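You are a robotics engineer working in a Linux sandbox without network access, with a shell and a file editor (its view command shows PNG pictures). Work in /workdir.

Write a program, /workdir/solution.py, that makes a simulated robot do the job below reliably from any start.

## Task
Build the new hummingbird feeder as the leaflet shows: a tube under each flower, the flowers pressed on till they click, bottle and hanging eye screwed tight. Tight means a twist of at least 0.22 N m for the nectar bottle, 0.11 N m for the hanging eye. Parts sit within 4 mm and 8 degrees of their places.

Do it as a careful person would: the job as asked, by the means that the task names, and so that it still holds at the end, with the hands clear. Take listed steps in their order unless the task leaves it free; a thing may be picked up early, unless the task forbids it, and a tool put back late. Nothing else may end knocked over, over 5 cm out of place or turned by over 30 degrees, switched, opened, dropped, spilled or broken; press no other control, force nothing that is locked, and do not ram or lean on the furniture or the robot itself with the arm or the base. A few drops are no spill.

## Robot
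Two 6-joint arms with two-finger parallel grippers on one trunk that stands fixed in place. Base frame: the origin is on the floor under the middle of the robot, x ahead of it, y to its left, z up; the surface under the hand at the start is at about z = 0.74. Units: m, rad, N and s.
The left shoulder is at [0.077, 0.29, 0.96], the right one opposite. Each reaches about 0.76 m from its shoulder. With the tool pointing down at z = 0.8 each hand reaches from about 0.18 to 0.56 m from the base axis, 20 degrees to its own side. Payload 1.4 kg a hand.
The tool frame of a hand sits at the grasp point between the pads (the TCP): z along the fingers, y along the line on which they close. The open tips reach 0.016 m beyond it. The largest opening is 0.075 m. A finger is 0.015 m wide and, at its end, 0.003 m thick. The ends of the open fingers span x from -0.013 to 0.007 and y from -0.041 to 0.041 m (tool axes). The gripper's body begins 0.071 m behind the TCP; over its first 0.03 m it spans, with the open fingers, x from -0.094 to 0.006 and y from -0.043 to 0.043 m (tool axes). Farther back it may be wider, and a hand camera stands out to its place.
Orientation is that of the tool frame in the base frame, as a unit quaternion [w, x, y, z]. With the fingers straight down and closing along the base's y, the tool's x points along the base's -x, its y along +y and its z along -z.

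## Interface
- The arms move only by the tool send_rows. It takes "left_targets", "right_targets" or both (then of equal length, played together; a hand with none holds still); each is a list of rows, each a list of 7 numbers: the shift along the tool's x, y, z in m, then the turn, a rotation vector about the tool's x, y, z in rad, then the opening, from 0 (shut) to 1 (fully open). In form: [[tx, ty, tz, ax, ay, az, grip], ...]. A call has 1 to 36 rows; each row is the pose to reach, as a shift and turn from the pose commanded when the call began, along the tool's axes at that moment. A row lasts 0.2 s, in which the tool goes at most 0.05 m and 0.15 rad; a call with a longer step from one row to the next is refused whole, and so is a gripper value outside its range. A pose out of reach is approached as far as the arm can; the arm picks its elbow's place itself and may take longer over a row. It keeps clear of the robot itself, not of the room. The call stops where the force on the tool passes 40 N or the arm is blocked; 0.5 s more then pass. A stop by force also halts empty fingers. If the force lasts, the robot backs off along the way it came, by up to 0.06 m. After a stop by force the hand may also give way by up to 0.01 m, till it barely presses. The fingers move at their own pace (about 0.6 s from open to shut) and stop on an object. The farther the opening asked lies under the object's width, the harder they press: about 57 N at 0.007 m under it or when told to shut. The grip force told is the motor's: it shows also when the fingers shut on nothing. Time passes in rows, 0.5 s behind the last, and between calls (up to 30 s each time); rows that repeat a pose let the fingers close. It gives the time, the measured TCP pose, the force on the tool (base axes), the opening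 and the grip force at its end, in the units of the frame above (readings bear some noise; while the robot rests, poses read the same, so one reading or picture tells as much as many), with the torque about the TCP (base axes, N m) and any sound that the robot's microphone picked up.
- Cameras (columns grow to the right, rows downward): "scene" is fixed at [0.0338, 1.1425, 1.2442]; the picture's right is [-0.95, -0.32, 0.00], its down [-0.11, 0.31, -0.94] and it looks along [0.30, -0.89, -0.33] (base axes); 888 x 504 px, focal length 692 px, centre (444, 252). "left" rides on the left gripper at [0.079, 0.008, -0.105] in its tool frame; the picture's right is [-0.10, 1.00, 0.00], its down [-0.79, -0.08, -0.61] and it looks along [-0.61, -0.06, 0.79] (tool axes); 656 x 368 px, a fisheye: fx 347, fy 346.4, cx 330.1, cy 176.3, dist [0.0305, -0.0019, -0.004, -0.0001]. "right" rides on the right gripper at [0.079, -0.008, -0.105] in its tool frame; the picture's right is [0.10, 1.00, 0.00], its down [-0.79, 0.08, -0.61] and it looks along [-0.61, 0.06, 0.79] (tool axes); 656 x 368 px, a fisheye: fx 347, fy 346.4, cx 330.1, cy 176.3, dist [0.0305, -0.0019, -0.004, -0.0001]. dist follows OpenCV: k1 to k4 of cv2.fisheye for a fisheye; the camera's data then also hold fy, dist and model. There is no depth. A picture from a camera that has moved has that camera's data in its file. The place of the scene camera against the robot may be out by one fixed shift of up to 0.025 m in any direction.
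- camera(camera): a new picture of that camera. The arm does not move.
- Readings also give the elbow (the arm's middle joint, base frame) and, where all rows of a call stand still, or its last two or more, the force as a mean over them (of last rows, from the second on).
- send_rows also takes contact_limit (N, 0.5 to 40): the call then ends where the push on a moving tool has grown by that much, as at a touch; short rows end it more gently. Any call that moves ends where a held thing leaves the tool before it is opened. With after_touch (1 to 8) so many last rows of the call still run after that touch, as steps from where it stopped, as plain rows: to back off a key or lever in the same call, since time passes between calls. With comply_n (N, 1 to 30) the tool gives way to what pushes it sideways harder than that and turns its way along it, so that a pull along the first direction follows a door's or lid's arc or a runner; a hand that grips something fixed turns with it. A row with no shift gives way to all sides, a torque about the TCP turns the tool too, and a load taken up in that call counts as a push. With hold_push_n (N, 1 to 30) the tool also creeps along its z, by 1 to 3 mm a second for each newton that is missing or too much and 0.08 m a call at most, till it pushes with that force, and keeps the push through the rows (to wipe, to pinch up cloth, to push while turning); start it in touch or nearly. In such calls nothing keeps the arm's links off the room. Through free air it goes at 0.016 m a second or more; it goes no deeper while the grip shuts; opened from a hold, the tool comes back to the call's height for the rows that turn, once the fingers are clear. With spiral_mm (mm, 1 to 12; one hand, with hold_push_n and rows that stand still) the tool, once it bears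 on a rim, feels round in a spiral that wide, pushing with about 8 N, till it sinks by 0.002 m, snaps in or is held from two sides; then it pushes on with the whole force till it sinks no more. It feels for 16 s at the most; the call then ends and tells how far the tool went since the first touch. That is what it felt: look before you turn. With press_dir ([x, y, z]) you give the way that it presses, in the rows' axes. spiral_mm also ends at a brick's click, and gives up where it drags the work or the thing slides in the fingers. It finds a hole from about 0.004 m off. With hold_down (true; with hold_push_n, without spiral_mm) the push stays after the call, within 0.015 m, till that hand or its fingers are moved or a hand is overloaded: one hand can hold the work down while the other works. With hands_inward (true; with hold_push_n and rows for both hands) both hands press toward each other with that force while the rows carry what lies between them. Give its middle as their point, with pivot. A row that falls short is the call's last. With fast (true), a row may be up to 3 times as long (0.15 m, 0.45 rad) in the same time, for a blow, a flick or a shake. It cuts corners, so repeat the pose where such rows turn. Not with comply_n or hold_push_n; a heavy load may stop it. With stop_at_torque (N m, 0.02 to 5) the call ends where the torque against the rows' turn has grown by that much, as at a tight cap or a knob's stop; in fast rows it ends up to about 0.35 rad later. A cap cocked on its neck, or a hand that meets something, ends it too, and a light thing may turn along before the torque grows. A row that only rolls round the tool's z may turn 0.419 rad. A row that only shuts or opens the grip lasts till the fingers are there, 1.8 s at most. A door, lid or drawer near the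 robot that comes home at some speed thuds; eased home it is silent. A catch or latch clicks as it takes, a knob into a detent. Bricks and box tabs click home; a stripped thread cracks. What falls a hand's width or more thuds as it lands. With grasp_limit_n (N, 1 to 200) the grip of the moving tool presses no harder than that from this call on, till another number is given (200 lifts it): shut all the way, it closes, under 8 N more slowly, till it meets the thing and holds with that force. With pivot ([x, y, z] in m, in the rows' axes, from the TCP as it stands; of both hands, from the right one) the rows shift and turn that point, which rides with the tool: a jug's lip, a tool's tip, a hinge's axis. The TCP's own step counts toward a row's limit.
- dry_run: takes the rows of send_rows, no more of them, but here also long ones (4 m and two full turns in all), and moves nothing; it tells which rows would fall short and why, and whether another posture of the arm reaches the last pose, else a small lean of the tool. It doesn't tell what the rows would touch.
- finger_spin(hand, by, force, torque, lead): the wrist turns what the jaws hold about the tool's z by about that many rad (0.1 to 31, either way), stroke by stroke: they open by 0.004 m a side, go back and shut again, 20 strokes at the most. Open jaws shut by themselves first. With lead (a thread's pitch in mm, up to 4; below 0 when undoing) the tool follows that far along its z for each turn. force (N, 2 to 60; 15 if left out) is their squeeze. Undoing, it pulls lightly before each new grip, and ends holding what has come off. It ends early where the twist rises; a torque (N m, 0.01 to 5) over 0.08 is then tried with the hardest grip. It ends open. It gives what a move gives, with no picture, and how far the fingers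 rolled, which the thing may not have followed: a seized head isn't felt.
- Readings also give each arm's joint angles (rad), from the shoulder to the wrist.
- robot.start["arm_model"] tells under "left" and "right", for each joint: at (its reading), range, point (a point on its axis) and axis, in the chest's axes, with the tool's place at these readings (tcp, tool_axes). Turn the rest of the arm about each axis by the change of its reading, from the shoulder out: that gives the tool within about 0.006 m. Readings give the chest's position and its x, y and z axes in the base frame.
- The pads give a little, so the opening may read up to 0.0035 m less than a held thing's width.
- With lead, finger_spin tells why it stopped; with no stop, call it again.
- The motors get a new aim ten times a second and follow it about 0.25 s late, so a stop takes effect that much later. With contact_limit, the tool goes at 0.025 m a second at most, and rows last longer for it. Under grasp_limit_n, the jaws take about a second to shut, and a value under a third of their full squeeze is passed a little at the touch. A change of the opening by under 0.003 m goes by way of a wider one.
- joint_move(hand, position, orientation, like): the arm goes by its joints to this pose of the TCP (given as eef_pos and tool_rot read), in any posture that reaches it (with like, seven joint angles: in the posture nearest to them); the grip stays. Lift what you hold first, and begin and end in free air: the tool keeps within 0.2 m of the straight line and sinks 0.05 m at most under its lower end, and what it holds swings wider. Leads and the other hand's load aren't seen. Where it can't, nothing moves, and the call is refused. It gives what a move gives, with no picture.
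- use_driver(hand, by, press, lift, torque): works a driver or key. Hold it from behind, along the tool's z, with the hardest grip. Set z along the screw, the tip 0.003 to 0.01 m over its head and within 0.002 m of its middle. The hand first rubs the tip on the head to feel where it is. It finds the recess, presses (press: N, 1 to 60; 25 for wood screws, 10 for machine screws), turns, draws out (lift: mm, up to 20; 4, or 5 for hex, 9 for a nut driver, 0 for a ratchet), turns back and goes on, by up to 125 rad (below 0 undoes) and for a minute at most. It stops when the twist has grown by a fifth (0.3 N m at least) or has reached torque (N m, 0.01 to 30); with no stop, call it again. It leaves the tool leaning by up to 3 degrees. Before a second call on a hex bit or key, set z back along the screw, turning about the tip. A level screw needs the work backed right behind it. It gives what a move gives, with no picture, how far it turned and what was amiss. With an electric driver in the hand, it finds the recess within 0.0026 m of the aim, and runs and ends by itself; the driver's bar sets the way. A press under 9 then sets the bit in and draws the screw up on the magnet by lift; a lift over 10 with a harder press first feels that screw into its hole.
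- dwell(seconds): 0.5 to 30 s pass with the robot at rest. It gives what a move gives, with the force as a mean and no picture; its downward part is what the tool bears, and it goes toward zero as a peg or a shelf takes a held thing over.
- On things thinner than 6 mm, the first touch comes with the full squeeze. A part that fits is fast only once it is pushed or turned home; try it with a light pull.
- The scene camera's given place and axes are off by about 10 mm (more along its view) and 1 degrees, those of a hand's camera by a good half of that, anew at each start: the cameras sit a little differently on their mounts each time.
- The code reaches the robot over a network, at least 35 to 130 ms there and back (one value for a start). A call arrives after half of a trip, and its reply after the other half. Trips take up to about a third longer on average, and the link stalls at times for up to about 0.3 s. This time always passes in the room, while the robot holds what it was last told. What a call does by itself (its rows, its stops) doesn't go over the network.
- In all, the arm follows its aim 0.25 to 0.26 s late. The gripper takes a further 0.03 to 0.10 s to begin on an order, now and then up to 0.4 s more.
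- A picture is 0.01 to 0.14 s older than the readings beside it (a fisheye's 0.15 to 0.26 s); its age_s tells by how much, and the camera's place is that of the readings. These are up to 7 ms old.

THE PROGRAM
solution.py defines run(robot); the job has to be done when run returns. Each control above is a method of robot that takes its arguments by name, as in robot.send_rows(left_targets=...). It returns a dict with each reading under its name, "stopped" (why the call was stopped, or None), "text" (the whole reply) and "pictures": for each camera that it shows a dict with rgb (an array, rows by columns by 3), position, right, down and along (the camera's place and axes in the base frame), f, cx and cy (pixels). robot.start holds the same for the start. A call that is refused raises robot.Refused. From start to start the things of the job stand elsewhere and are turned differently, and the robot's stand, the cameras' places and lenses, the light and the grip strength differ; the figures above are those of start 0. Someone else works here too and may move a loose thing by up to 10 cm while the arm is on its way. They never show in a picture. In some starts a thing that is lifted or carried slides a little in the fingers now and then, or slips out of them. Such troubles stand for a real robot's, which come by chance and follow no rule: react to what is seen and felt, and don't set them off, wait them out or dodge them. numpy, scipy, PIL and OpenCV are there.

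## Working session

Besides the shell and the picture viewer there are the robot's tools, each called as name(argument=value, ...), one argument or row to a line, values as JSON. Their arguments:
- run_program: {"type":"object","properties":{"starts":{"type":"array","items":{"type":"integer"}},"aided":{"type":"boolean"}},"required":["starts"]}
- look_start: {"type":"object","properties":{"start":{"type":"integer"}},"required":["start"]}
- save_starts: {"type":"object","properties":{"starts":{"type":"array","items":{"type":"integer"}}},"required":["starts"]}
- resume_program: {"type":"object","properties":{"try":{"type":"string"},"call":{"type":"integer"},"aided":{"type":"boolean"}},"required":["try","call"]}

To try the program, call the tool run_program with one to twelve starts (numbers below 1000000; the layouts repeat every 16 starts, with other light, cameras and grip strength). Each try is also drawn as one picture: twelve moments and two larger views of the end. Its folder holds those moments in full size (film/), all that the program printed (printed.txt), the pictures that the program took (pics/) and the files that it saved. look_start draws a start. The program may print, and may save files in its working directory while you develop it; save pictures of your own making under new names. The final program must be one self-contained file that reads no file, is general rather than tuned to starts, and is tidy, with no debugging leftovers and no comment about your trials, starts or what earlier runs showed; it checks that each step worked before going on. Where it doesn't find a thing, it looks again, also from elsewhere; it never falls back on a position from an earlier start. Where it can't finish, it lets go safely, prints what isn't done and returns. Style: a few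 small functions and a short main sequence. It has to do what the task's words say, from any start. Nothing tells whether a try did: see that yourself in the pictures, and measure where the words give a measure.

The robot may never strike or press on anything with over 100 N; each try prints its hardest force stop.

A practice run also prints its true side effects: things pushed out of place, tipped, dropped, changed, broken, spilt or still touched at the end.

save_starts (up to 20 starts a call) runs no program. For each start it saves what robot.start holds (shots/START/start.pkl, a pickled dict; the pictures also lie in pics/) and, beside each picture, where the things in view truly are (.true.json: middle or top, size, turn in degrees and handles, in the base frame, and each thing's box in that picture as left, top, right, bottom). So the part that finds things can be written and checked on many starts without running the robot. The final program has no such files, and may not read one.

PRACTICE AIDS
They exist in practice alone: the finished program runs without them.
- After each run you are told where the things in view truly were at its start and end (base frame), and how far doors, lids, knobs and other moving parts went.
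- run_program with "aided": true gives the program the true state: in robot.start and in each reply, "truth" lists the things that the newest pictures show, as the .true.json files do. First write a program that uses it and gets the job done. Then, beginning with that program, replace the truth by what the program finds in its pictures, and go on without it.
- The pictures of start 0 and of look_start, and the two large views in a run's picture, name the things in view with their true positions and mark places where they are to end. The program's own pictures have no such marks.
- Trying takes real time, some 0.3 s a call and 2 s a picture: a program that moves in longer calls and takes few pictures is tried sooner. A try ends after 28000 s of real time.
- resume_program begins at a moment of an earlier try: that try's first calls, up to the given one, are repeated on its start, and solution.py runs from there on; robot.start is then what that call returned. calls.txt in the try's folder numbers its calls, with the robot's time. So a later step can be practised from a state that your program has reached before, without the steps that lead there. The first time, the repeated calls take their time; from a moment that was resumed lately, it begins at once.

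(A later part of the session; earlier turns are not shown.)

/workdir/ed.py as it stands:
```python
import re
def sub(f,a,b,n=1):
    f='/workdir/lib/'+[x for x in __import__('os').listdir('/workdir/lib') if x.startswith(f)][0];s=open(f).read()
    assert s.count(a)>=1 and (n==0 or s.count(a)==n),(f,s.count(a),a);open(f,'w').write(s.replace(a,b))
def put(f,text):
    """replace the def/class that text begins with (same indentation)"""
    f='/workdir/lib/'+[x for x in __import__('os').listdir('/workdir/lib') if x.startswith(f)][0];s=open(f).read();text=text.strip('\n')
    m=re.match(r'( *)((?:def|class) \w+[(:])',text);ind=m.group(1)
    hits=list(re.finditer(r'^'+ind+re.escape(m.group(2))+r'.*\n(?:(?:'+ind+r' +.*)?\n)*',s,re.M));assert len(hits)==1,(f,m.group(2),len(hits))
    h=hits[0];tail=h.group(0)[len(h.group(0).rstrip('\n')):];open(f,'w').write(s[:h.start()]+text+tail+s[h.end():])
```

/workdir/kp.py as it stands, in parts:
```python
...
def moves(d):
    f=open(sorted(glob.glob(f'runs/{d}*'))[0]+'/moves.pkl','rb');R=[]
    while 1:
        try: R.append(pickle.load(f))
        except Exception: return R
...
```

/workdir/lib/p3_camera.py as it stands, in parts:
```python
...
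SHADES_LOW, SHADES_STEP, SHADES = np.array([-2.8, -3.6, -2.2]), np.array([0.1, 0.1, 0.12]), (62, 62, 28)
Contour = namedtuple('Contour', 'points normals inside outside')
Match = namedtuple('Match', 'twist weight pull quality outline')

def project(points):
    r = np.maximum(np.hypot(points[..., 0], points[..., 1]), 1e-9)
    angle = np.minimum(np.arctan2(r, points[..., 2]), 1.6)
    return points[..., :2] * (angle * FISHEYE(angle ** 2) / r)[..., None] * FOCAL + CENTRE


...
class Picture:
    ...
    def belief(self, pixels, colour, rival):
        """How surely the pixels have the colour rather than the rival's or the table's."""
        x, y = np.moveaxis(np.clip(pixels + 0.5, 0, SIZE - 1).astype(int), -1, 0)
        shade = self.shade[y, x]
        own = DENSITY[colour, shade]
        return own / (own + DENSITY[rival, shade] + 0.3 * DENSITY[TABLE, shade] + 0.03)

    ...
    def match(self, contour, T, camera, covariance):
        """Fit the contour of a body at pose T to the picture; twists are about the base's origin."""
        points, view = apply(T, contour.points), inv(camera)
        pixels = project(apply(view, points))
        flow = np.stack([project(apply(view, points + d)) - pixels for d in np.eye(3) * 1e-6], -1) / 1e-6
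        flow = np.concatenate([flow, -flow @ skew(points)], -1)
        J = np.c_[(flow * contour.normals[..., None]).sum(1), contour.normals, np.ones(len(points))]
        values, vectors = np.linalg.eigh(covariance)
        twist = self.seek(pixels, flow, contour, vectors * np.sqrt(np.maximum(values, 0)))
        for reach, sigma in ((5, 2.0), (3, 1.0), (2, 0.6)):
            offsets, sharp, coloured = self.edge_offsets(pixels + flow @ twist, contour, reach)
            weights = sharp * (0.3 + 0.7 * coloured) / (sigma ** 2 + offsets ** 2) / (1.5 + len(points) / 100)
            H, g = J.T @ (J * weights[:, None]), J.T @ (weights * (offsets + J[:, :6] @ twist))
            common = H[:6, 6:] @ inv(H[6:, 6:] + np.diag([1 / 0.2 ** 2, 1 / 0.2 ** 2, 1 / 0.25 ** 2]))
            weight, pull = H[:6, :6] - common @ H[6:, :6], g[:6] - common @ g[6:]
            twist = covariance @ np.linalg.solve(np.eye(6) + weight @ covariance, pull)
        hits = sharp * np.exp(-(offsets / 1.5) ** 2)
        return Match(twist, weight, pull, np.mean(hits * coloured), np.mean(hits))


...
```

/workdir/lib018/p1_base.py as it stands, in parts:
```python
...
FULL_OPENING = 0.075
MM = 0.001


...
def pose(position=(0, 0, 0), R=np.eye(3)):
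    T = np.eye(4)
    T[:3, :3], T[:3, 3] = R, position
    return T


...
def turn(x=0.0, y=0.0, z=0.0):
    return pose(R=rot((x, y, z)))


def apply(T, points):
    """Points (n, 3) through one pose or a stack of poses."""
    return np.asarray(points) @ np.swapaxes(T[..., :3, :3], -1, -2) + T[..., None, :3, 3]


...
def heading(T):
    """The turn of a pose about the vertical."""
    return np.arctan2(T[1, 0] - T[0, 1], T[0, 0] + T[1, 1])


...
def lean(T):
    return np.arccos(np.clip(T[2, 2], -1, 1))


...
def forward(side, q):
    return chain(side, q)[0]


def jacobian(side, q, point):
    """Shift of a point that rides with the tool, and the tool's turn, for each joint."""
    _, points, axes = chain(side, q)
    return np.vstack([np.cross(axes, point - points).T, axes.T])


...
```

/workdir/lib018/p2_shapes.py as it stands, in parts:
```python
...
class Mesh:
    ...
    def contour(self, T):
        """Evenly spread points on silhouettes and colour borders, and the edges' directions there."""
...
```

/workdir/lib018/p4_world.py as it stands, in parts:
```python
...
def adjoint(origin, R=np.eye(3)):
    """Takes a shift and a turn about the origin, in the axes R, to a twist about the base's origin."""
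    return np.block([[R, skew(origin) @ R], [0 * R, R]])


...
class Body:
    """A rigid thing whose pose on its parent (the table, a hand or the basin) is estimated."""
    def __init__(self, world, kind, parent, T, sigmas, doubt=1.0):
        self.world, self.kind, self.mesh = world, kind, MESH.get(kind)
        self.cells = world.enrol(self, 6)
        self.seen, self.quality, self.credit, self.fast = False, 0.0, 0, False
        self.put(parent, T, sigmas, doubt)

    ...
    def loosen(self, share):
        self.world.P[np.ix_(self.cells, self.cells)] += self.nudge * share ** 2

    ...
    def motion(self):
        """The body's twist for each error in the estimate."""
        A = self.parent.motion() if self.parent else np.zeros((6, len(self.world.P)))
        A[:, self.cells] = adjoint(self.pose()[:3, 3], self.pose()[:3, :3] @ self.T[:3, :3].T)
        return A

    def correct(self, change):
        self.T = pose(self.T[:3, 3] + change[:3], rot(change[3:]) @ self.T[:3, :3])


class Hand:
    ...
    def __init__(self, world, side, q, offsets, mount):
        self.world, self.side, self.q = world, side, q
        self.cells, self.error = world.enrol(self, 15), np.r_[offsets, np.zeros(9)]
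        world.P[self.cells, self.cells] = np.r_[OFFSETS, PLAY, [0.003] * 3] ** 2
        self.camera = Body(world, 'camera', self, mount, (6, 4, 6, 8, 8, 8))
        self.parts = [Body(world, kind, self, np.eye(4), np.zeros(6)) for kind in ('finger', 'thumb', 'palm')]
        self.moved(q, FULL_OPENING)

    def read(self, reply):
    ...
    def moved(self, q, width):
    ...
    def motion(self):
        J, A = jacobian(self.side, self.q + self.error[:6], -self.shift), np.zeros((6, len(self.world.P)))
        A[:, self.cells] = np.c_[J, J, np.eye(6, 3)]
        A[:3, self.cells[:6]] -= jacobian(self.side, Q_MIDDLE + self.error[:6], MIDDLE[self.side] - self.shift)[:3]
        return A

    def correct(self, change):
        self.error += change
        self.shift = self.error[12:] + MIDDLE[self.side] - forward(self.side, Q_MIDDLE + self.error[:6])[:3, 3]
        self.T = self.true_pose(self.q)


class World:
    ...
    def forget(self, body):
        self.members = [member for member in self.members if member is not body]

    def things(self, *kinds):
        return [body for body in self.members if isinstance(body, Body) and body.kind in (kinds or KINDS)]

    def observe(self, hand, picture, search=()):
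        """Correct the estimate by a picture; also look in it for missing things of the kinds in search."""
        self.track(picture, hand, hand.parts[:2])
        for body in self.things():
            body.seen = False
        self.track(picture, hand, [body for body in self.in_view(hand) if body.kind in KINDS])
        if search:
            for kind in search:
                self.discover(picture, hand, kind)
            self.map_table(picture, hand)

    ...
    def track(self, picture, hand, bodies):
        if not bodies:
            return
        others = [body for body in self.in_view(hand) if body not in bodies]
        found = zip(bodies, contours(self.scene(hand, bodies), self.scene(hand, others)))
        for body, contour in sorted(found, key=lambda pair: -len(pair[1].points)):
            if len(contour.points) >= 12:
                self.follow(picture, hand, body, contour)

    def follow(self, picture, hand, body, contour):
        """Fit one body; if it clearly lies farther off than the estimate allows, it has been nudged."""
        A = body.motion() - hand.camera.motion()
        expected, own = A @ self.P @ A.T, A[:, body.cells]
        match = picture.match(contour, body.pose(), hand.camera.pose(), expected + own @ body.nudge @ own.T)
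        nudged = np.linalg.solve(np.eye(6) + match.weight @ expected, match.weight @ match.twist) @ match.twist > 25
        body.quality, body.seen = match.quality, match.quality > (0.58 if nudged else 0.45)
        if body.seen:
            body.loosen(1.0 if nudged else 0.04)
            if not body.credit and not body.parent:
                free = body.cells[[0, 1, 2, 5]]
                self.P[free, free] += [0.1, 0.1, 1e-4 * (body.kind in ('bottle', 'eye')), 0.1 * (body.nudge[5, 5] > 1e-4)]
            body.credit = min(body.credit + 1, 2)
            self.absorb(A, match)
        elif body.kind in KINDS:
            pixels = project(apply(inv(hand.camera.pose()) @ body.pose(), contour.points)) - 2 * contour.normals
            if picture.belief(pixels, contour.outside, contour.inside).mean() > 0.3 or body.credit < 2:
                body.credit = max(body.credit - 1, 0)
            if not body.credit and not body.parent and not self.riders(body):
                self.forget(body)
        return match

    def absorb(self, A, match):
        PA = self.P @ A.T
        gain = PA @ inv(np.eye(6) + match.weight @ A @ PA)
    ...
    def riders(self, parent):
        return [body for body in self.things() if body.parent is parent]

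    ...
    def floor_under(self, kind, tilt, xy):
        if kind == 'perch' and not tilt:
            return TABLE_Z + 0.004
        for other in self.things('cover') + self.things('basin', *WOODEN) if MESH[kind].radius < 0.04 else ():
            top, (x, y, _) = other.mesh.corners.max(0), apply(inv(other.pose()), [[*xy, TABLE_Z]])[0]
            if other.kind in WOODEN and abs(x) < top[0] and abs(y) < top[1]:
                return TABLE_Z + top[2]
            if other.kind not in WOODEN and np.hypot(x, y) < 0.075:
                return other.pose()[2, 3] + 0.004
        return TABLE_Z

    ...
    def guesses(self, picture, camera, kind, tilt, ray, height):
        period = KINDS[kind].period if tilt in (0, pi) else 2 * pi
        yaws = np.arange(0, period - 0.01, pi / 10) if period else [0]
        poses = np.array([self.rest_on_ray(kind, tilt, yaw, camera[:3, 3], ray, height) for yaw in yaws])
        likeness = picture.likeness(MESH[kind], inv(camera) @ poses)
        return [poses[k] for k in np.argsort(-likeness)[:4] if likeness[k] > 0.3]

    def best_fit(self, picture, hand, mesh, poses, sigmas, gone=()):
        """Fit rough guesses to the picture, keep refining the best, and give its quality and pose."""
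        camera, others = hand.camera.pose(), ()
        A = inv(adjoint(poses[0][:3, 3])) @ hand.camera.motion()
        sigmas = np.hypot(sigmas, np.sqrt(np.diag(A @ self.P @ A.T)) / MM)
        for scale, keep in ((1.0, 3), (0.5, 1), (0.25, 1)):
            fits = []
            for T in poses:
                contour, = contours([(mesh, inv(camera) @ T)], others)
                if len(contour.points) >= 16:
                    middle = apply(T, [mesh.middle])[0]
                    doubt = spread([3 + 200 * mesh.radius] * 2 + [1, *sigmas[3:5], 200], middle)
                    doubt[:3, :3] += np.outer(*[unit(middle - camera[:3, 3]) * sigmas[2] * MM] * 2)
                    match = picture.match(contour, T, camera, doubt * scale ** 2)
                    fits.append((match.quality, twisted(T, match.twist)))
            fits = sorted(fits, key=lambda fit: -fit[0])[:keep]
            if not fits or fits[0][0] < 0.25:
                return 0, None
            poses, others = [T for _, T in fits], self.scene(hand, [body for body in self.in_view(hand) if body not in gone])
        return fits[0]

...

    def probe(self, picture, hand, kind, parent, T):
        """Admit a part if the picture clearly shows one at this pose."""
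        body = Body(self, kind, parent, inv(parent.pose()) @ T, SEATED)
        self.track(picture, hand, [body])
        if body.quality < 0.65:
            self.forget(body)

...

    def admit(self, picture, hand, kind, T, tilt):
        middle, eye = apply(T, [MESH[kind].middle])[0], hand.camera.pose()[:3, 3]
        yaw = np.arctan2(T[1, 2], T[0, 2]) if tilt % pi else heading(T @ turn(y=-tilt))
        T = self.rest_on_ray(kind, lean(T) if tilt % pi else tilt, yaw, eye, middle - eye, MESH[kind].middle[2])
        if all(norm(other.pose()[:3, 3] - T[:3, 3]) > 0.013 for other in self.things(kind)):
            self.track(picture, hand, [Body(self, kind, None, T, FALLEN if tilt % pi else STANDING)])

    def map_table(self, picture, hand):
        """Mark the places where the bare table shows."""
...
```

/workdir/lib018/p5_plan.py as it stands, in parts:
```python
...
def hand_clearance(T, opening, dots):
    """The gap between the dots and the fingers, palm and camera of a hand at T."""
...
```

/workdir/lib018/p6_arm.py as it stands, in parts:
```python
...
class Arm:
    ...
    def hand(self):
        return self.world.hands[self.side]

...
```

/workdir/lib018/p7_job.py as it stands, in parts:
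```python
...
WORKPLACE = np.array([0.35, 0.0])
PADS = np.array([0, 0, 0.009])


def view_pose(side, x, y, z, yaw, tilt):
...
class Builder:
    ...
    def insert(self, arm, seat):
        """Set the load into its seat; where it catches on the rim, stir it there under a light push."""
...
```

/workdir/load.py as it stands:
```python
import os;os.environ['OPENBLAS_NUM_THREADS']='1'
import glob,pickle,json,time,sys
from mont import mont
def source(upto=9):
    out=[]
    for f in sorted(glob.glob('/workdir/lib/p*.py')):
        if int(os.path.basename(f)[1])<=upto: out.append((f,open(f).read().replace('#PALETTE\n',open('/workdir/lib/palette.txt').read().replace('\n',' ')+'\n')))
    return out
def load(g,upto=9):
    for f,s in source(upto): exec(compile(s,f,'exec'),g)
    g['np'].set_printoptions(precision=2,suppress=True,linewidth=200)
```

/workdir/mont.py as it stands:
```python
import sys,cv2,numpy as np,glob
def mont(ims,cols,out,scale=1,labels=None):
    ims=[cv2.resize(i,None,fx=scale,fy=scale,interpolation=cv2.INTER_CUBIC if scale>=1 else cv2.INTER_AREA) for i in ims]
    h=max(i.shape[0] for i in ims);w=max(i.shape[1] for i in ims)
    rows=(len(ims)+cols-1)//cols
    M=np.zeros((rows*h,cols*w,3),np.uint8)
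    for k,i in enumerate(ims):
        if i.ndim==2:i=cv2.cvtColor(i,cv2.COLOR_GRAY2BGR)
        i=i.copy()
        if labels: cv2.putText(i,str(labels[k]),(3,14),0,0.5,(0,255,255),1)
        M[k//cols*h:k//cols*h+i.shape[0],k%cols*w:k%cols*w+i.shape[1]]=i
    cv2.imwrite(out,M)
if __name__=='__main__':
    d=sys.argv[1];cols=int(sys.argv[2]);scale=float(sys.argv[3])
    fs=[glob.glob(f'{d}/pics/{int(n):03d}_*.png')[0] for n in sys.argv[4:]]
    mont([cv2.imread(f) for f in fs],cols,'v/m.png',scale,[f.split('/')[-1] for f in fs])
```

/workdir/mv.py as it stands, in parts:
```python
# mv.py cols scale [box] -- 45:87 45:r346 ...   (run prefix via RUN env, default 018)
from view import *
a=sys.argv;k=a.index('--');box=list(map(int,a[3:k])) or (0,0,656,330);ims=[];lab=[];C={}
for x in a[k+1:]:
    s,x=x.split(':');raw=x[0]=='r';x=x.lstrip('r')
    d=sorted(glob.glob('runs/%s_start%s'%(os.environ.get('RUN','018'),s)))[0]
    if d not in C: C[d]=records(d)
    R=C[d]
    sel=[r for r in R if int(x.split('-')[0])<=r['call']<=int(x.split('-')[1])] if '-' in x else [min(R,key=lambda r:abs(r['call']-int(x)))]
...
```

```bash
cd /workdir; python mv.py 2 1.1 -- 38:497 38:653 35:2607 35:r2621 39:1376 39:285
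```

```text
(no output)
```

View /workdir/v/m.png

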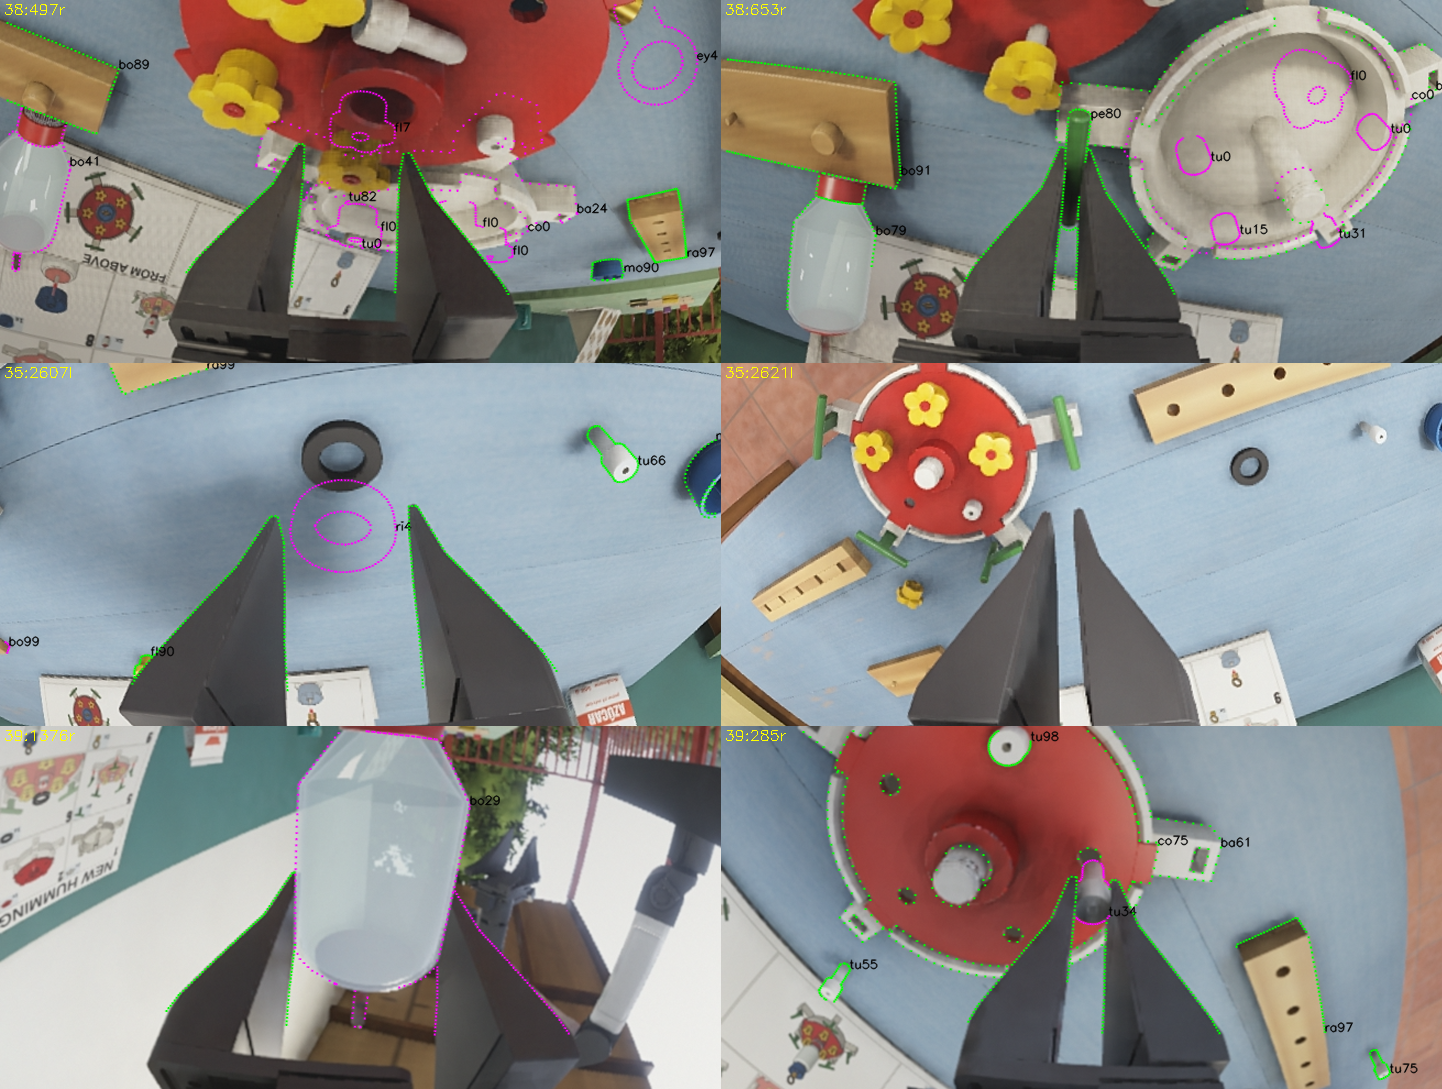

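```bash
cd /workdir; grep -v "stops so far" runs/018_start35/log.txt | awk '$1>=2598 && $1<=2632' | cut -c1-170; python mv.py 3 0.75 -- 35:2603-2621
```

```text
(no output)
```

View /workdir/v/m.png

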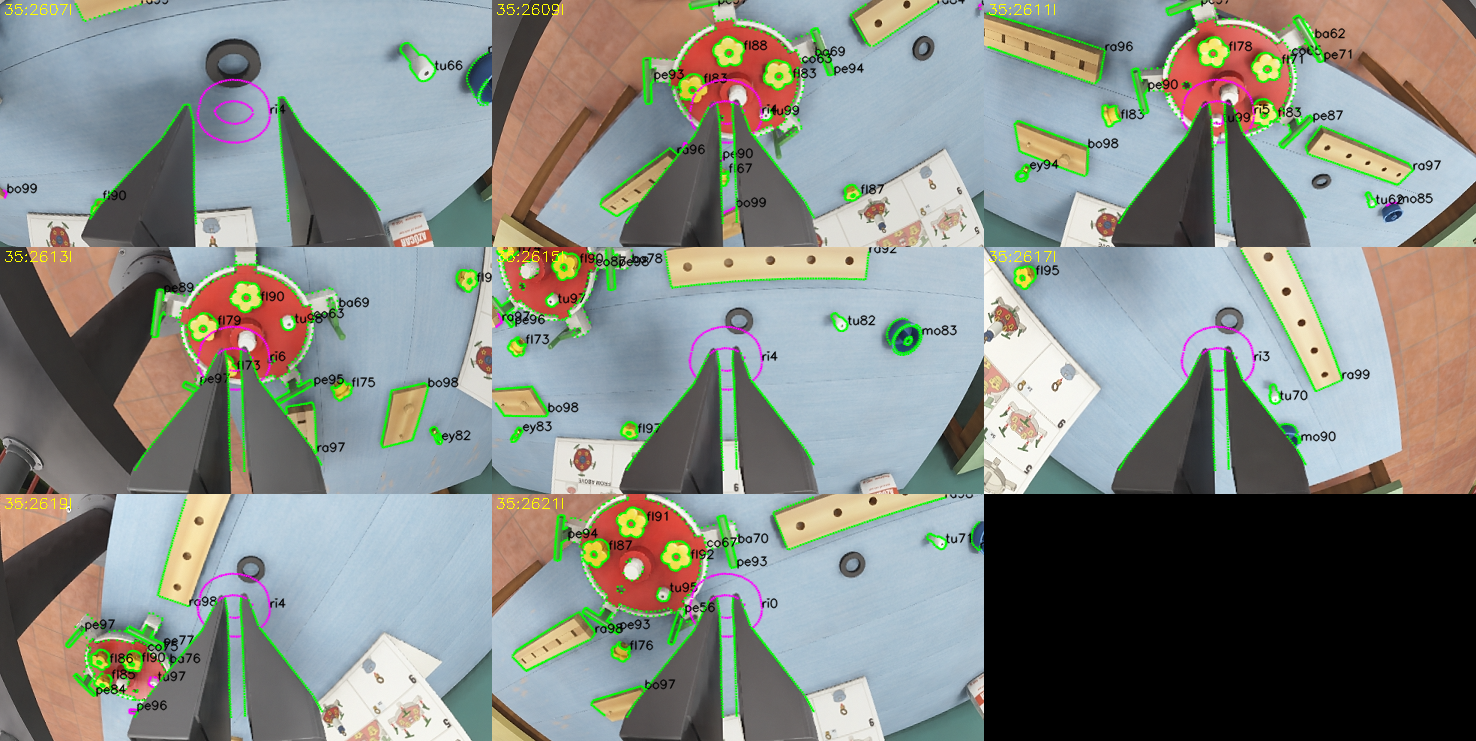

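```bash
cd /workdir; cat sc.py; cat dev_exp.py | head -60; cat > carve.py <<'E'
from load import *
load(globals(),5)
X,T=pickle.load(open('/tmp/sc.pkl','rb'));T=np.array(T);print(T.shape,np.shape(X))
g=np.stack(np.meshgrid(np.arange(-.14,.16,.004),np.arange(-.09,.091,.004),np.arange(-.2,.04,.004),indexing='ij'),-1);P=g.reshape(-1,3);free=np.zeros(len(P),int)
for t in T:
    p=apply(t,P);free+=(p[:,0]<.15)&(abs(p[:,1])<.45)&(p[:,2]>.81)&(p[:,2]<.86)&(p[:,0]>0)
F=(free>0).reshape(g.shape[:3]);ims=[];lab=[]
for y in (-.06,-.046,-.03,-.014,0,.014,.03,.046,.06):
    j=int(round((y+.09)/.004));im=np.dstack([F[:,j].T*255]*3).astype(np.uint8)
    m=np.array([[hand_clearance(at(z=2),.033,(p+[0,0,2])[None]) for p in row] for row in g[:,j]]).T
    im[m<0,2]=160;im[m<0,0]=0
    ims.append(cv2.resize(im,None,fx=5,fy=5,interpolation=cv2.INTER_NEAREST));lab.append('y%.0f'%(y*1000))
mont(ims,3,'v/m.png',1,lab)
E
python carve.py
```

```text
from load import *
load(globals(),5)
import re
np.set_printoptions(precision=1,suppress=True,linewidth=200)
X=[]
for d in glob.glob('runs/020*'):
    for y,z,yaw,tilt,t in pickle.load(open(d+'/R.pkl','rb')):
        m=re.match(r"left hand would fall short: row 2 \(row 2: the arm would meet the robot's body; short by ([\d.]+) m and ([\d.]+) rad",t)
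        if m and float(m[2])<0.003: X.append((0.14+float(m[1]),y,z,yaw,tilt))
X=np.array(X);print(len(X));T=np.array([at(*x[:3])@turn(z=x[3])@turn(y=-x[4])@DOWN for x in X]);pickle.dump((X,T),open('/tmp/sc.pkl','wb'))
D=robot_dots()
def parts(T,opening,dots):
    x, y, z = apply(inv(T), dots).T
    y = abs(y) - opening / 2
    thickness = np.interp(z, (-0.06, -0.011, 0.016), (0.026, 0.0076, 0.003))
    fingers = np.max([x - 0.006, z - 0.016, -0.06 - z, 0.7 * (z - x - 0.021), -y - 0.01, y - thickness], 0)
    y = y + opening / 2
    palm = np.max([x - 0.006, -0.094 - x, z + 0.06, -0.25 - z, y - 0.05], 0)
    camera = np.sqrt((x - np.clip(x, 0, LENS[0])) ** 2 + np.maximum(y - 0.008, 0) ** 2 + (z - LENS[2]) ** 2) - 0.018
    return fingers.min(),palm.min()-.003,camera.min()-.003
C=np.array([parts(t,.033,D) for t in T])*1e3
for k in range(3):
    m=C.argmin(1)==k;print(k,m.sum(),np.percentile(C[m,k],[0,10,50,90,100]) if m.any() else '')
o=np.argsort(X[:,3])
for i in o[::7]: print(X[i,:3]*1e3,np.degrees(X[i,3:]),C[i],apply(T[i],[LENS])[0]*1e3)
import sys;sys.path.insert(0,'/workdir')
from load import *
load(globals());exec(open('/workdir/lib/dbg.py').read())
@guarded
def run(robot):
    b=Builder(robot);a=b.arms['left'];h=a.hand;a.opening=0.033;rng=np.random.default_rng(int(robot.start['left_eef_pos'][0]*1e4));L=[]
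    def F(q): return np.array([8,16+17*np.sin(q[1]),15.4,16,14.3,14.7])*MM
    B=np.array([0,-5,-3.3,-1,0,0])*MM
    def go(name,C,target):
        q0,c0,t0=h.q,a.command,time.time()
        try: o=a.send(np.array(C)+B)
        except Mishap: return note('stop',name)
        L.append(dict(name=name,C=np.array(C),q0=q0,c0=c0,q=h.q,target=target,dt=time.time()-t0,t=o['t'],p=p));pickle.dump(L,open('L.pkl','wb'))
    def wave(a0,a1,n,rep=1): return np.repeat(np.linspace(a0,np.ones(6)*a1,n)*(-1)**np.arange(n)[:,None],rep,0)
    A1=np.array([3,1.7,2.2,2.2,2.8,2.8]);A2=np.array([2,1.35,1.6,1.6,1.9,1.9]);op=np.array([1,1,-1,1,1,1]);ip=np.array([1,1,1,-1,1,1])
    S={'V1':wave(A1,1,10)*ip,'V2':wave(A1,1,10)*op,'V3':wave(A1*1.15,.9,14)*ip,'V4':wave(A1,1,10),'V5':wave(A2,.85,6,2)*ip,'V6':wave(A2,.85,6,2)*op}
    for p,(r,tilt) in enumerate(((0.36,0),(0.47,0.17),(0.55,0.36))):
        T=at(.06,.3,0.86)@turn(z=0.2)@at(r)@turn(y=-tilt)@DOWN
        q=inverse('left',T);a.follow(np.linspace(h.q,q,10)[1:])
        J=jacobian('left',q,T[:3,3]);f=F(q)
        for rep in range(5):
            for k,w in S.items():
                t=q+np.linalg.solve(J,np.r_[rng.normal(0,0.003,3),0,0,0])
                go(k,[*(t+w*f),t],t)
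                if k in ('V1','V2') and rep<2: t=h.q;go('s'+k,[*(t+w[0]*f*(-1)**np.arange(rep,rep+5)[:,None]),t],t)
                d=np.linalg.solve(J,[0,0,-.005,0,0,0])
                if k=='V3': t=h.q;go('dl',[*(t+np.array([.5,1,1,1])[:,None]*d+np.sign(d)*f),t+d],t+d)
                if k=='V4': go('dd',[*(t+np.linspace(0,1.5,8).clip(0,1)[:,None]*d+wave(A1*.9,1.2,8)*ip*f),t+d],h.q+d)
    T=at(.42,.3,0.86)@DOWN;a.follow(np.linspace(h.q,inverse('left',T),10)[1:]);a.rest();T0=forward('left',a.command);R=[]
    while len(R)<450:
        y,z,yaw,tilt=rng.uniform([-0.2,0.76,-3,-0.5],[0.6,0.86,3,0.8])
        P=[at(x,y,z)@turn(z=yaw)@turn(y=-tilt)@DOWN for x in np.linspace(0.38,0.14,5)]
        if slack(inverse('left',np.array(P[:4]))).min()<0.03: continue
        rows=[[*S[:3,3].tolist(),*rotvec(S).tolist(),0.44] for S in (inv(T0)@P[0],inv(T0)@P[-1])]
        try: o=robot.r.dry_run(left_targets=rows)
        except Exception as e: o={'text':'EXC '+str(e)}
        R.append((y,z,yaw,tilt,o['text'][:600]))
    pickle.dump(R,open('R.pkl','wb'))
(647, 4, 4) (647, 5)
```

View /workdir/v/m.png

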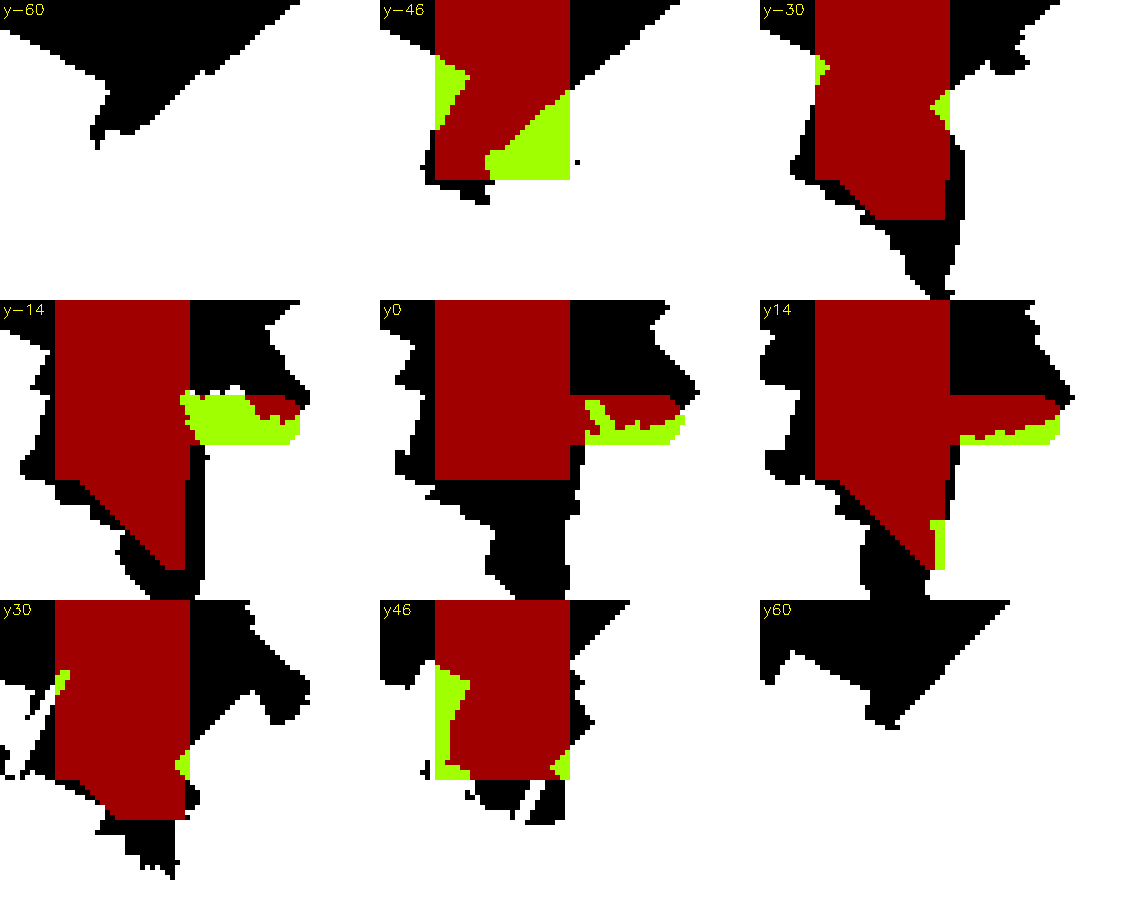

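```bash
cd /workdir; grep -h -A1 "PICK" runs/018_start4[12]/log.txt | grep -v "^--" | grep "held" | head -30 | cut -c1-80 | awk '{printf "%s ", $5}'; grep -h "held w" runs/018_start41/log.txt | tail -3
python - <<'E'
import sys;sys.path.insert(0,'/workdir')
from ed import *
sub('p3',"return Match(twist, weight, pull, np.mean(hits * coloured), np.mean(hits))","return Match(twist, weight, pull, np.mean(hits * (1 + coloured) / 2), np.mean(hits * coloured))")
sub('p3',"'twist weight pull quality outline'","'twist weight pull quality strict_quality'")
sub('p3',"np.diag([1 / 0.2 ** 2, 1 / 0.2 ** 2, 1 / 0.25 ** 2])","np.diag(EDGE_BIAS ** -2)")
sub('p3',"Contour = namedtuple","# By how many pixels a whole outline may show shifted (right, down) or swollen.\nEDGE_BIAS = np.array([0.2, 0.2, 0.8])\nContour = namedtuple")
sub('p4',"fits.append((match.quality, ","fits.append((match.strict_quality, ")
sub('p4',"        self.seen, self.quality, self.credit, self.fast = False, 0.0, 0, False","        self.seen, self.missed, self.quality, self.credit, self.fast = False, False, 0.0, 0, False")
sub('p4',"            body.seen = False\n","            body.seen = body.missed = False\n")
sub('p4',"key=lambda pair: -len(pair[1].points)):","key=lambda pair: -len(pair[1].points) * pair[0].mesh.radius):")
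put('p4','''
    def follow(self, picture, hand, body, contour):
        """Fit one body; if it clearly lies farther off than the estimate allows, it has been nudged."""
        A = body.motion() - hand.camera.motion()
        expected, own = A @ self.P @ A.T, A[:, body.cells]
        match = picture.match(contour, body.pose(), hand.camera.pose(), expected + own @ body.nudge @ own.T)
        nudged = np.linalg.solve(np.eye(6) + match.weight @ expected, match.weight @ match.twist) @ match.twist > 25
        body.quality, body.seen = match.quality, match.quality > (0.58 if nudged else 0.43 if body.credit else 0.52)
        body.missed = not body.seen and len(contour.points) >= 30
        if body.seen:
            body.loosen(1.0 if nudged else 0.04)
            if not body.credit and not body.parent:
                free = body.cells[[0, 1, 2, 5]]
                self.P[free, free] += [0.1, 0.1, 1e-4 * (body.kind in ('bottle', 'eye')), 0.1 * (body.nudge[5, 5] > 1e-4)]
            body.credit = min(body.credit + 1, 2)
            self.absorb(A, match.weight, match.pull)
        elif body.kind in KINDS:
            pixels = project(apply(inv(hand.camera.pose()) @ body.pose(), contour.points)) - 2 * contour.normals
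            if picture.belief(pixels, contour.outside, contour.inside).mean() > 0.3 or body.credit < 2:
                body.credit = max(body.credit - 1, 0)
            if not body.credit and not body.parent and not self.riders(body):
                self.forget(body)
        return match
''')
put('p4','''
    def absorb(self, A, weight, pull):
        PA = self.P @ A.T
        gain = PA @ inv(np.eye(len(A)) + weight @ A @ PA)
        self.P -= gain @ weight @ PA.T
        self.P = (self.P + self.P.T) / 2
        for member in self.members:
            member.correct(gain[member.cells] @ pull)

    def touch(self, body, host, gap):
        """Correct the estimate by a contact that was felt where it had a gap under the body's foot."""
        A = inv(adjoint(body.pose()[:3, 3]))[2:3] @ (body.motion() - host.motion())
        weight = np.array([[0.0006 ** -2]])
        self.absorb(A, weight, -gap * weight[0])
''')
put('p4','''
    def rest_on_ray(self, kind, R, eye, ray, height):
        """The pose, turned by R, that rests on what is under it and has the point at this height of its axis on the ray."""
        floor, T = TABLE_Z, resting(kind, R, 0, 0)
        point = apply(T, [[0, 0, height]])[0]
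        for _ in range(2):
            xy = (eye + ray * (floor + point[2] - eye[2]) / ray[2] - point)[:2]
            floor = self.floor_under(kind, lean(T), xy)
        return at(*xy, floor) @ T
''')
sub('p4',"self.rest_on_ray(kind, tilt, yaw, camera[:3, 3], ray, height)","self.rest_on_ray(kind, tipped(kind, tilt, yaw), camera[:3, 3], ray, height)")
put('p4','''
def resting(kind, R, xy, floor=TABLE_Z):
    """The pose of a part that is turned by R and rests with its middle over xy."""
    return at(*(xy - R[:2, :3] @ MESH[kind].middle), floor - apply(R, MESH[kind].corners)[:, 2].min()) @ R
''')
sub('p4',"def resting(kind, R","""def tipped(kind, tilt, yaw):
    \"\"\"The turn of a part that has tipped over toward a heading; a flower then lies on two of its petals.\"\"\"
    return turn(z=yaw) @ turn(y=tilt) @ turn(z=pi / 5 * (kind == 'flower'))


def resting(kind, R""")
sub('p4',"if kind == 'perch' and not tilt:","if kind == 'perch' and tilt < 0.1:")
put('p4','''
    def admit(self, picture, hand, kind, T, tilt):
        middle, eye = apply(T, [MESH[kind].middle])[0], hand.camera.pose()[:3, 3]
        R = pose(R=T[:3, :3]) if tilt % pi else turn(z=heading(T @ turn(y=-tilt))) @ turn(y=tilt)
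        T = self.rest_on_ray(kind, R, eye, middle - eye, MESH[kind].middle[2])
        if all(norm(other.pose()[:3, 3] - T[:3, 3]) > 0.013 for other in self.things(kind)):
            self.track(picture, hand, [Body(self, kind, None, T, FALLEN if tilt % pi else STANDING)])
''')
sub('p4','''    def probe(self''','''    def refit(self, picture, hand, body):
        """Look for a held part that has slid or swung in the fingers."""
        poses = [hand.T @ at(*PADS) @ turn(y=angle) @ at(*-PADS) @ body.T for angle in np.linspace(-1.2, 1.2, 9)]
        quality, T = self.best_fit(picture, hand, body.mesh, poses, FALLEN, [body])
        if quality > 0.45:
            body.put(hand, inv(hand.T) @ T, IN_HAND, 1.0, PADS)
            self.track(picture, hand, [body])

    def probe(self''')
sub('p1',"MM = 0.001\n","PADS = np.array([0, 0, 0.009])\nMM = 0.001\n")
sub('p7',"PADS = np.array([0, 0, 0.009])\n","")
sub('p4',"        self.moved(q, FULL_OPENING)\n","        self.setbacks = []\n        self.moved(q, FULL_OPENING)\n")
E
```

```text
36.3 12.8 12.9 12.9 12.5 13.0 12.6 28.4 28.4 28.4 28.5 28.5 17.4 6.7 6.9 6.4 6.6 6.7 6.7 6.5 34.6 54.9 50.6 5.0 36.8 12.8 12.9 12.6 12.9 12.8 1004 t1633   held w 54.9 [18.2 0.5 83.2] q0.79
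1135 t1883   held w 50.6 [4.9 -0.2 29.6] q0.57
1165 t1927   held w 5.0 [6.6 -0.2 34.9] q0.62
```

```bash
cd /workdir; cat kp.py | head -20; cat > fq.py <<'E'
from load import *
load(globals(),1)
M=[]
for d in glob.glob('runs/01[3-8]*/moves.pkl'):
    f=open(d,'rb')
    while 1:
        try: M.append(pickle.load(f))
        except Exception: break
q=np.array([m[3] for m in M]);F=np.array([norm(m[4][:3]) for m in M]);lead=np.array([m[2]-m[3] for m in M])
for a,b in zip((.2,.4,.45,.5,.55,.6,.7,.8,1,1.3),(.4,.45,.5,.55,.6,.7,.8,1,1.3,3)):
    k=(q[:,2]>a)&(q[:,2]<=b)
    if k.any(): print(a,b,k.sum(),np.percentile(F[k],[50,90,100]))
# is the reading J^-T K (cmd-q)?
K=np.array([80,80,80,40,10,10]);B=np.array([0,-5,-3.3,-1,0,0])*1e-3
for i in np.argsort(q[:,2])[:60:4]:
    m=M[i];T=forward(m[1],m[3]);J=jacobian(m[1],m[3],T[:3,3])
    print(m[6],q[i,1:4],lead[i]*1e3,m[4][:3],'tau',J.T@m[4],'Kd',-K*lead[i])
E
python fq.py; grep -h "passed its limit" runs/018*/log.txt | grep reply | sed 's/.*limit at \([0-9.]*\) N.*/\1/' | tr '\n' ' '
```

```text
from load import *
load(globals(),1)
def moves(d):
    f=open(sorted(glob.glob(f'runs/{d}*'))[0]+'/moves.pkl','rb');R=[]
    while 1:
        try: R.append(pickle.load(f))
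        except Exception: return R
if __name__=='__main__':
    E=[];T=[]
    for d in sys.argv[1:]:
        for c,s,cmd,q,ft,*_ in moves(d):
            E.append(cmd-q);T.append(jacobian(s,q,forward(s,q)[:3,3]).T@ft)
    E,T=np.array(E),np.array(T)
    for j in range(6): p=np.polyfit(E[:,j],T[:,j],1);print(j+1,p,np.std(T[:,j]-np.polyval(p,E[:,j])).round(3),E[:,j].std().round(4))
0.2 0.4 11 [4.52 5.89 6.44]
0.4 0.45 24 [3.31 7.61 8.74]
0.45 0.5 43 [ 4.36  9.28 16.  ]
0.5 0.55 71 [ 4.04  8.88 31.23]
0.55 0.6 109 [ 3.72  8.45 11.41]
0.6 0.7 301 [ 3.01  7.29 11.29]
0.7 0.8 443 [ 2.95  6.55 10.28]
0.8 1 3914 [ 3.09  7.01 13.46]
1 1.3 3694 [ 2.19  5.17 11.66]
1.3 3 5767 [ 1.39  3.32 29.73]
grip [1.45 0.33 0.63] [ -0.99 -39.95  83.45   4.46   2.66  -0.5 ] [3.7 1.5 0.8] tau [-0.65 -1.15 -1.06 -0.89  0.2  -0.01] Kd [ 0.08  3.2  -6.68 -0.18 -0.03  0.  ]
follow [1.27 0.37 1.33] [ -0.88 -35.95  37.6  -14.84   0.14   0.27] [ 3.1 -1.  -1.8] tau [ 0.04  0.49 -0.22 -0.8  -0.03 -0.  ] Kd [ 0.07  2.88 -3.01  0.59 -0.   -0.  ]
follow [1.01 0.4  1.53] [ 12.84 -46.83  96.17 -42.11  27.82   7.93] [-4.8 -2.  -1.9] tau [-0.08  0.85  1.15  1.21  0.12 -0.29] Kd [-1.03  3.75 -7.69  1.68 -0.28 -0.08]
follow [1.03 0.41 1.52] [  8.19 -85.95 118.71 -53.97  14.39  -5.97] [2.2 0.4 0.8] tau [ 0.07 -0.41 -0.53 -0.54  0.01 -0.09] Kd [-0.66  6.88 -9.5   2.16 -0.14  0.06]
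follow [1.01 0.42 1.52] [ 11.41 -72.12 101.07 -51.93  27.38 -13.51] [-5.8 -1.  -2.9] tau [-0.19  1.38  1.56  1.43 -0.09  0.26] Kd [-0.91  5.77 -8.09  2.08 -0.27  0.14]
grip [1.29 0.43 1.09] [  1.54   4.99  17.19 -18.2    1.34   0.21] [ 0.4  0.1 -0.2] tau [-0.1   0.06 -0.02 -0.08  0.09 -0.01] Kd [-0.12 -0.4  -1.38  0.73 -0.01 -0.  ]
follow [1.28 0.44 1.36] [-1.85 16.06  4.15  1.44  0.68  8.  ] [-6.  -3.1 -0.4] tau [-0.58  1.12  1.53  1.59  0.11 -0.29] Kd [ 0.15 -1.29 -0.33 -0.06 -0.01 -0.08]
follow [1.29 0.44 1.31] [-0.2  -7.47 14.86 -5.18 -1.32 -0.87] [-0.9  1.5  1.4] tau [ 0.28 -0.4   0.08  0.46 -0.14  0.03] Kd [ 0.02  0.6  -1.19  0.21  0.01  0.01]
flick [1.28 0.45 1.32] [  0.4  -12.58  -9.4   -3.31  -0.34   0.22] [ 5.3 -3.8 -0.1] tau [ 0.11 -0.85 -1.36 -1.52 -0.07 -0.01] Kd [-0.03  1.01  0.75  0.13  0.   -0.  ]
flick [1.27 0.46 1.3 ] [-2.33 -0.1  -0.63 -7.4   0.28 -0.05] [ 3.3 -2.3  0.2] tau [ 0.08 -0.63 -0.89 -0.92  0.    0.  ] Kd [ 0.19  0.01  0.05  0.3  -0.    0.  ]
follow [0.95 0.46 1.16] [  0.69  22.19 -24.6  288.7   -2.06   2.37] [-9.2 -3.  -6.7] tau [-0.06  2.25  2.28  1.67  0.03 -0.02] Kd [ -0.06  -1.77   1.97 -11.55   0.02  -0.02]
follow [1.28 0.46 1.3 ] [-0.13  0.27 -4.28 -2.33 -1.05 -0.81] [ 1.  -0.1 -0.2] tau [ 0.3  -0.04 -0.15 -0.22 -0.09  0.01] Kd [ 0.01 -0.02  0.34  0.09  0.01  0.01]
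follow [1.01 0.47 1.28] [ -1.91 -14.77 -11.41 171.01   0.32  -4.07] [ 4.1 -1.3 -0.7] tau [ 0.12 -0.23 -0.99 -1.52 -0.09 -0.12] Kd [ 0.15  1.18  0.91 -6.84 -0.    0.04]
follow [0.98 0.47 1.51] [  4.03 -44.49  85.07 -49.47   6.75   2.87] [3.1 0.2 1.3] tau [-0.46 -0.62 -0.78 -0.74  0.08  0.13] Kd [-0.32  3.56 -6.81  1.98 -0.07 -0.03]
follow [1.2  0.48 1.12] [  0.1   -5.21 -12.57  -7.07  -3.03   0.24] [ 1.8  0.7 -1.2] tau [-0.31  0.41 -0.07 -0.43  0.15 -0.02] Kd [-0.01  0.42  1.01  0.28  0.03 -0.  ]
40 40 40 40 40 40 40 40 40 40 40 40 40 40 40 40 40 
```

```bash
cd /workdir; grep -h -B1 -m3 "joint_move" runs/018_start32/calls.txt | cut -c1-200; sed -n 30,75p runs/018_start41/calls.txt | cut -c1-60 | tr '\n' ';'
```

```text
334 546.5 s send_rows
335 547.3 s joint_move
--
347 584.9 s send_rows
348 585.6 s joint_move
--
360 623.3 s send_rows
361 624.0 s joint_move
30 86.2 s camera;31 91.3 s send_rows;32 91.4 s camera;33 93.2 s send_rows;34 93.3 s camera;35 95.2 s send_rows;36 95.2 s camera;37 96.5 s send_rows;38 97.7 s send_rows;39 99.7 s send_rows;40 99.8 s camera;41 105.1 s send_rows;42 105.2 s camera;43 106.7 s send_rows;44 108.1 s send_rows;45 108.2 s camera;46 108.3 s camera;47 109.8 s send_rows;48 110.8 s send_rows;49 111.8 s send_rows;50 112.8 s send_rows;51 113.8 s send_rows;52 114.8 s send_rows;53 114.9 s camera;54 116.2 s send_rows;55 117.1 s send_rows;56 118.1 s send_rows;57 119.1 s send_rows;58 120.1 s send_rows;59 121.1 s send_rows;60 121.2 s camera;61 123.5 s send_rows;62 126.3 s send_rows;63 126.4 s camera;64 127.5 s send_rows;65 128.7 s send_rows;66 130.9 s send_rows;67 131.0 s camera;68 138.4 s send_rows;69 145.2 s send_rows;70 145.3 s camera;71 147.2 s send_rows;72 147.3 s camera;73 148.9 s send_rows;74 149.0 s camera;75 150.3 s send_rows;
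```

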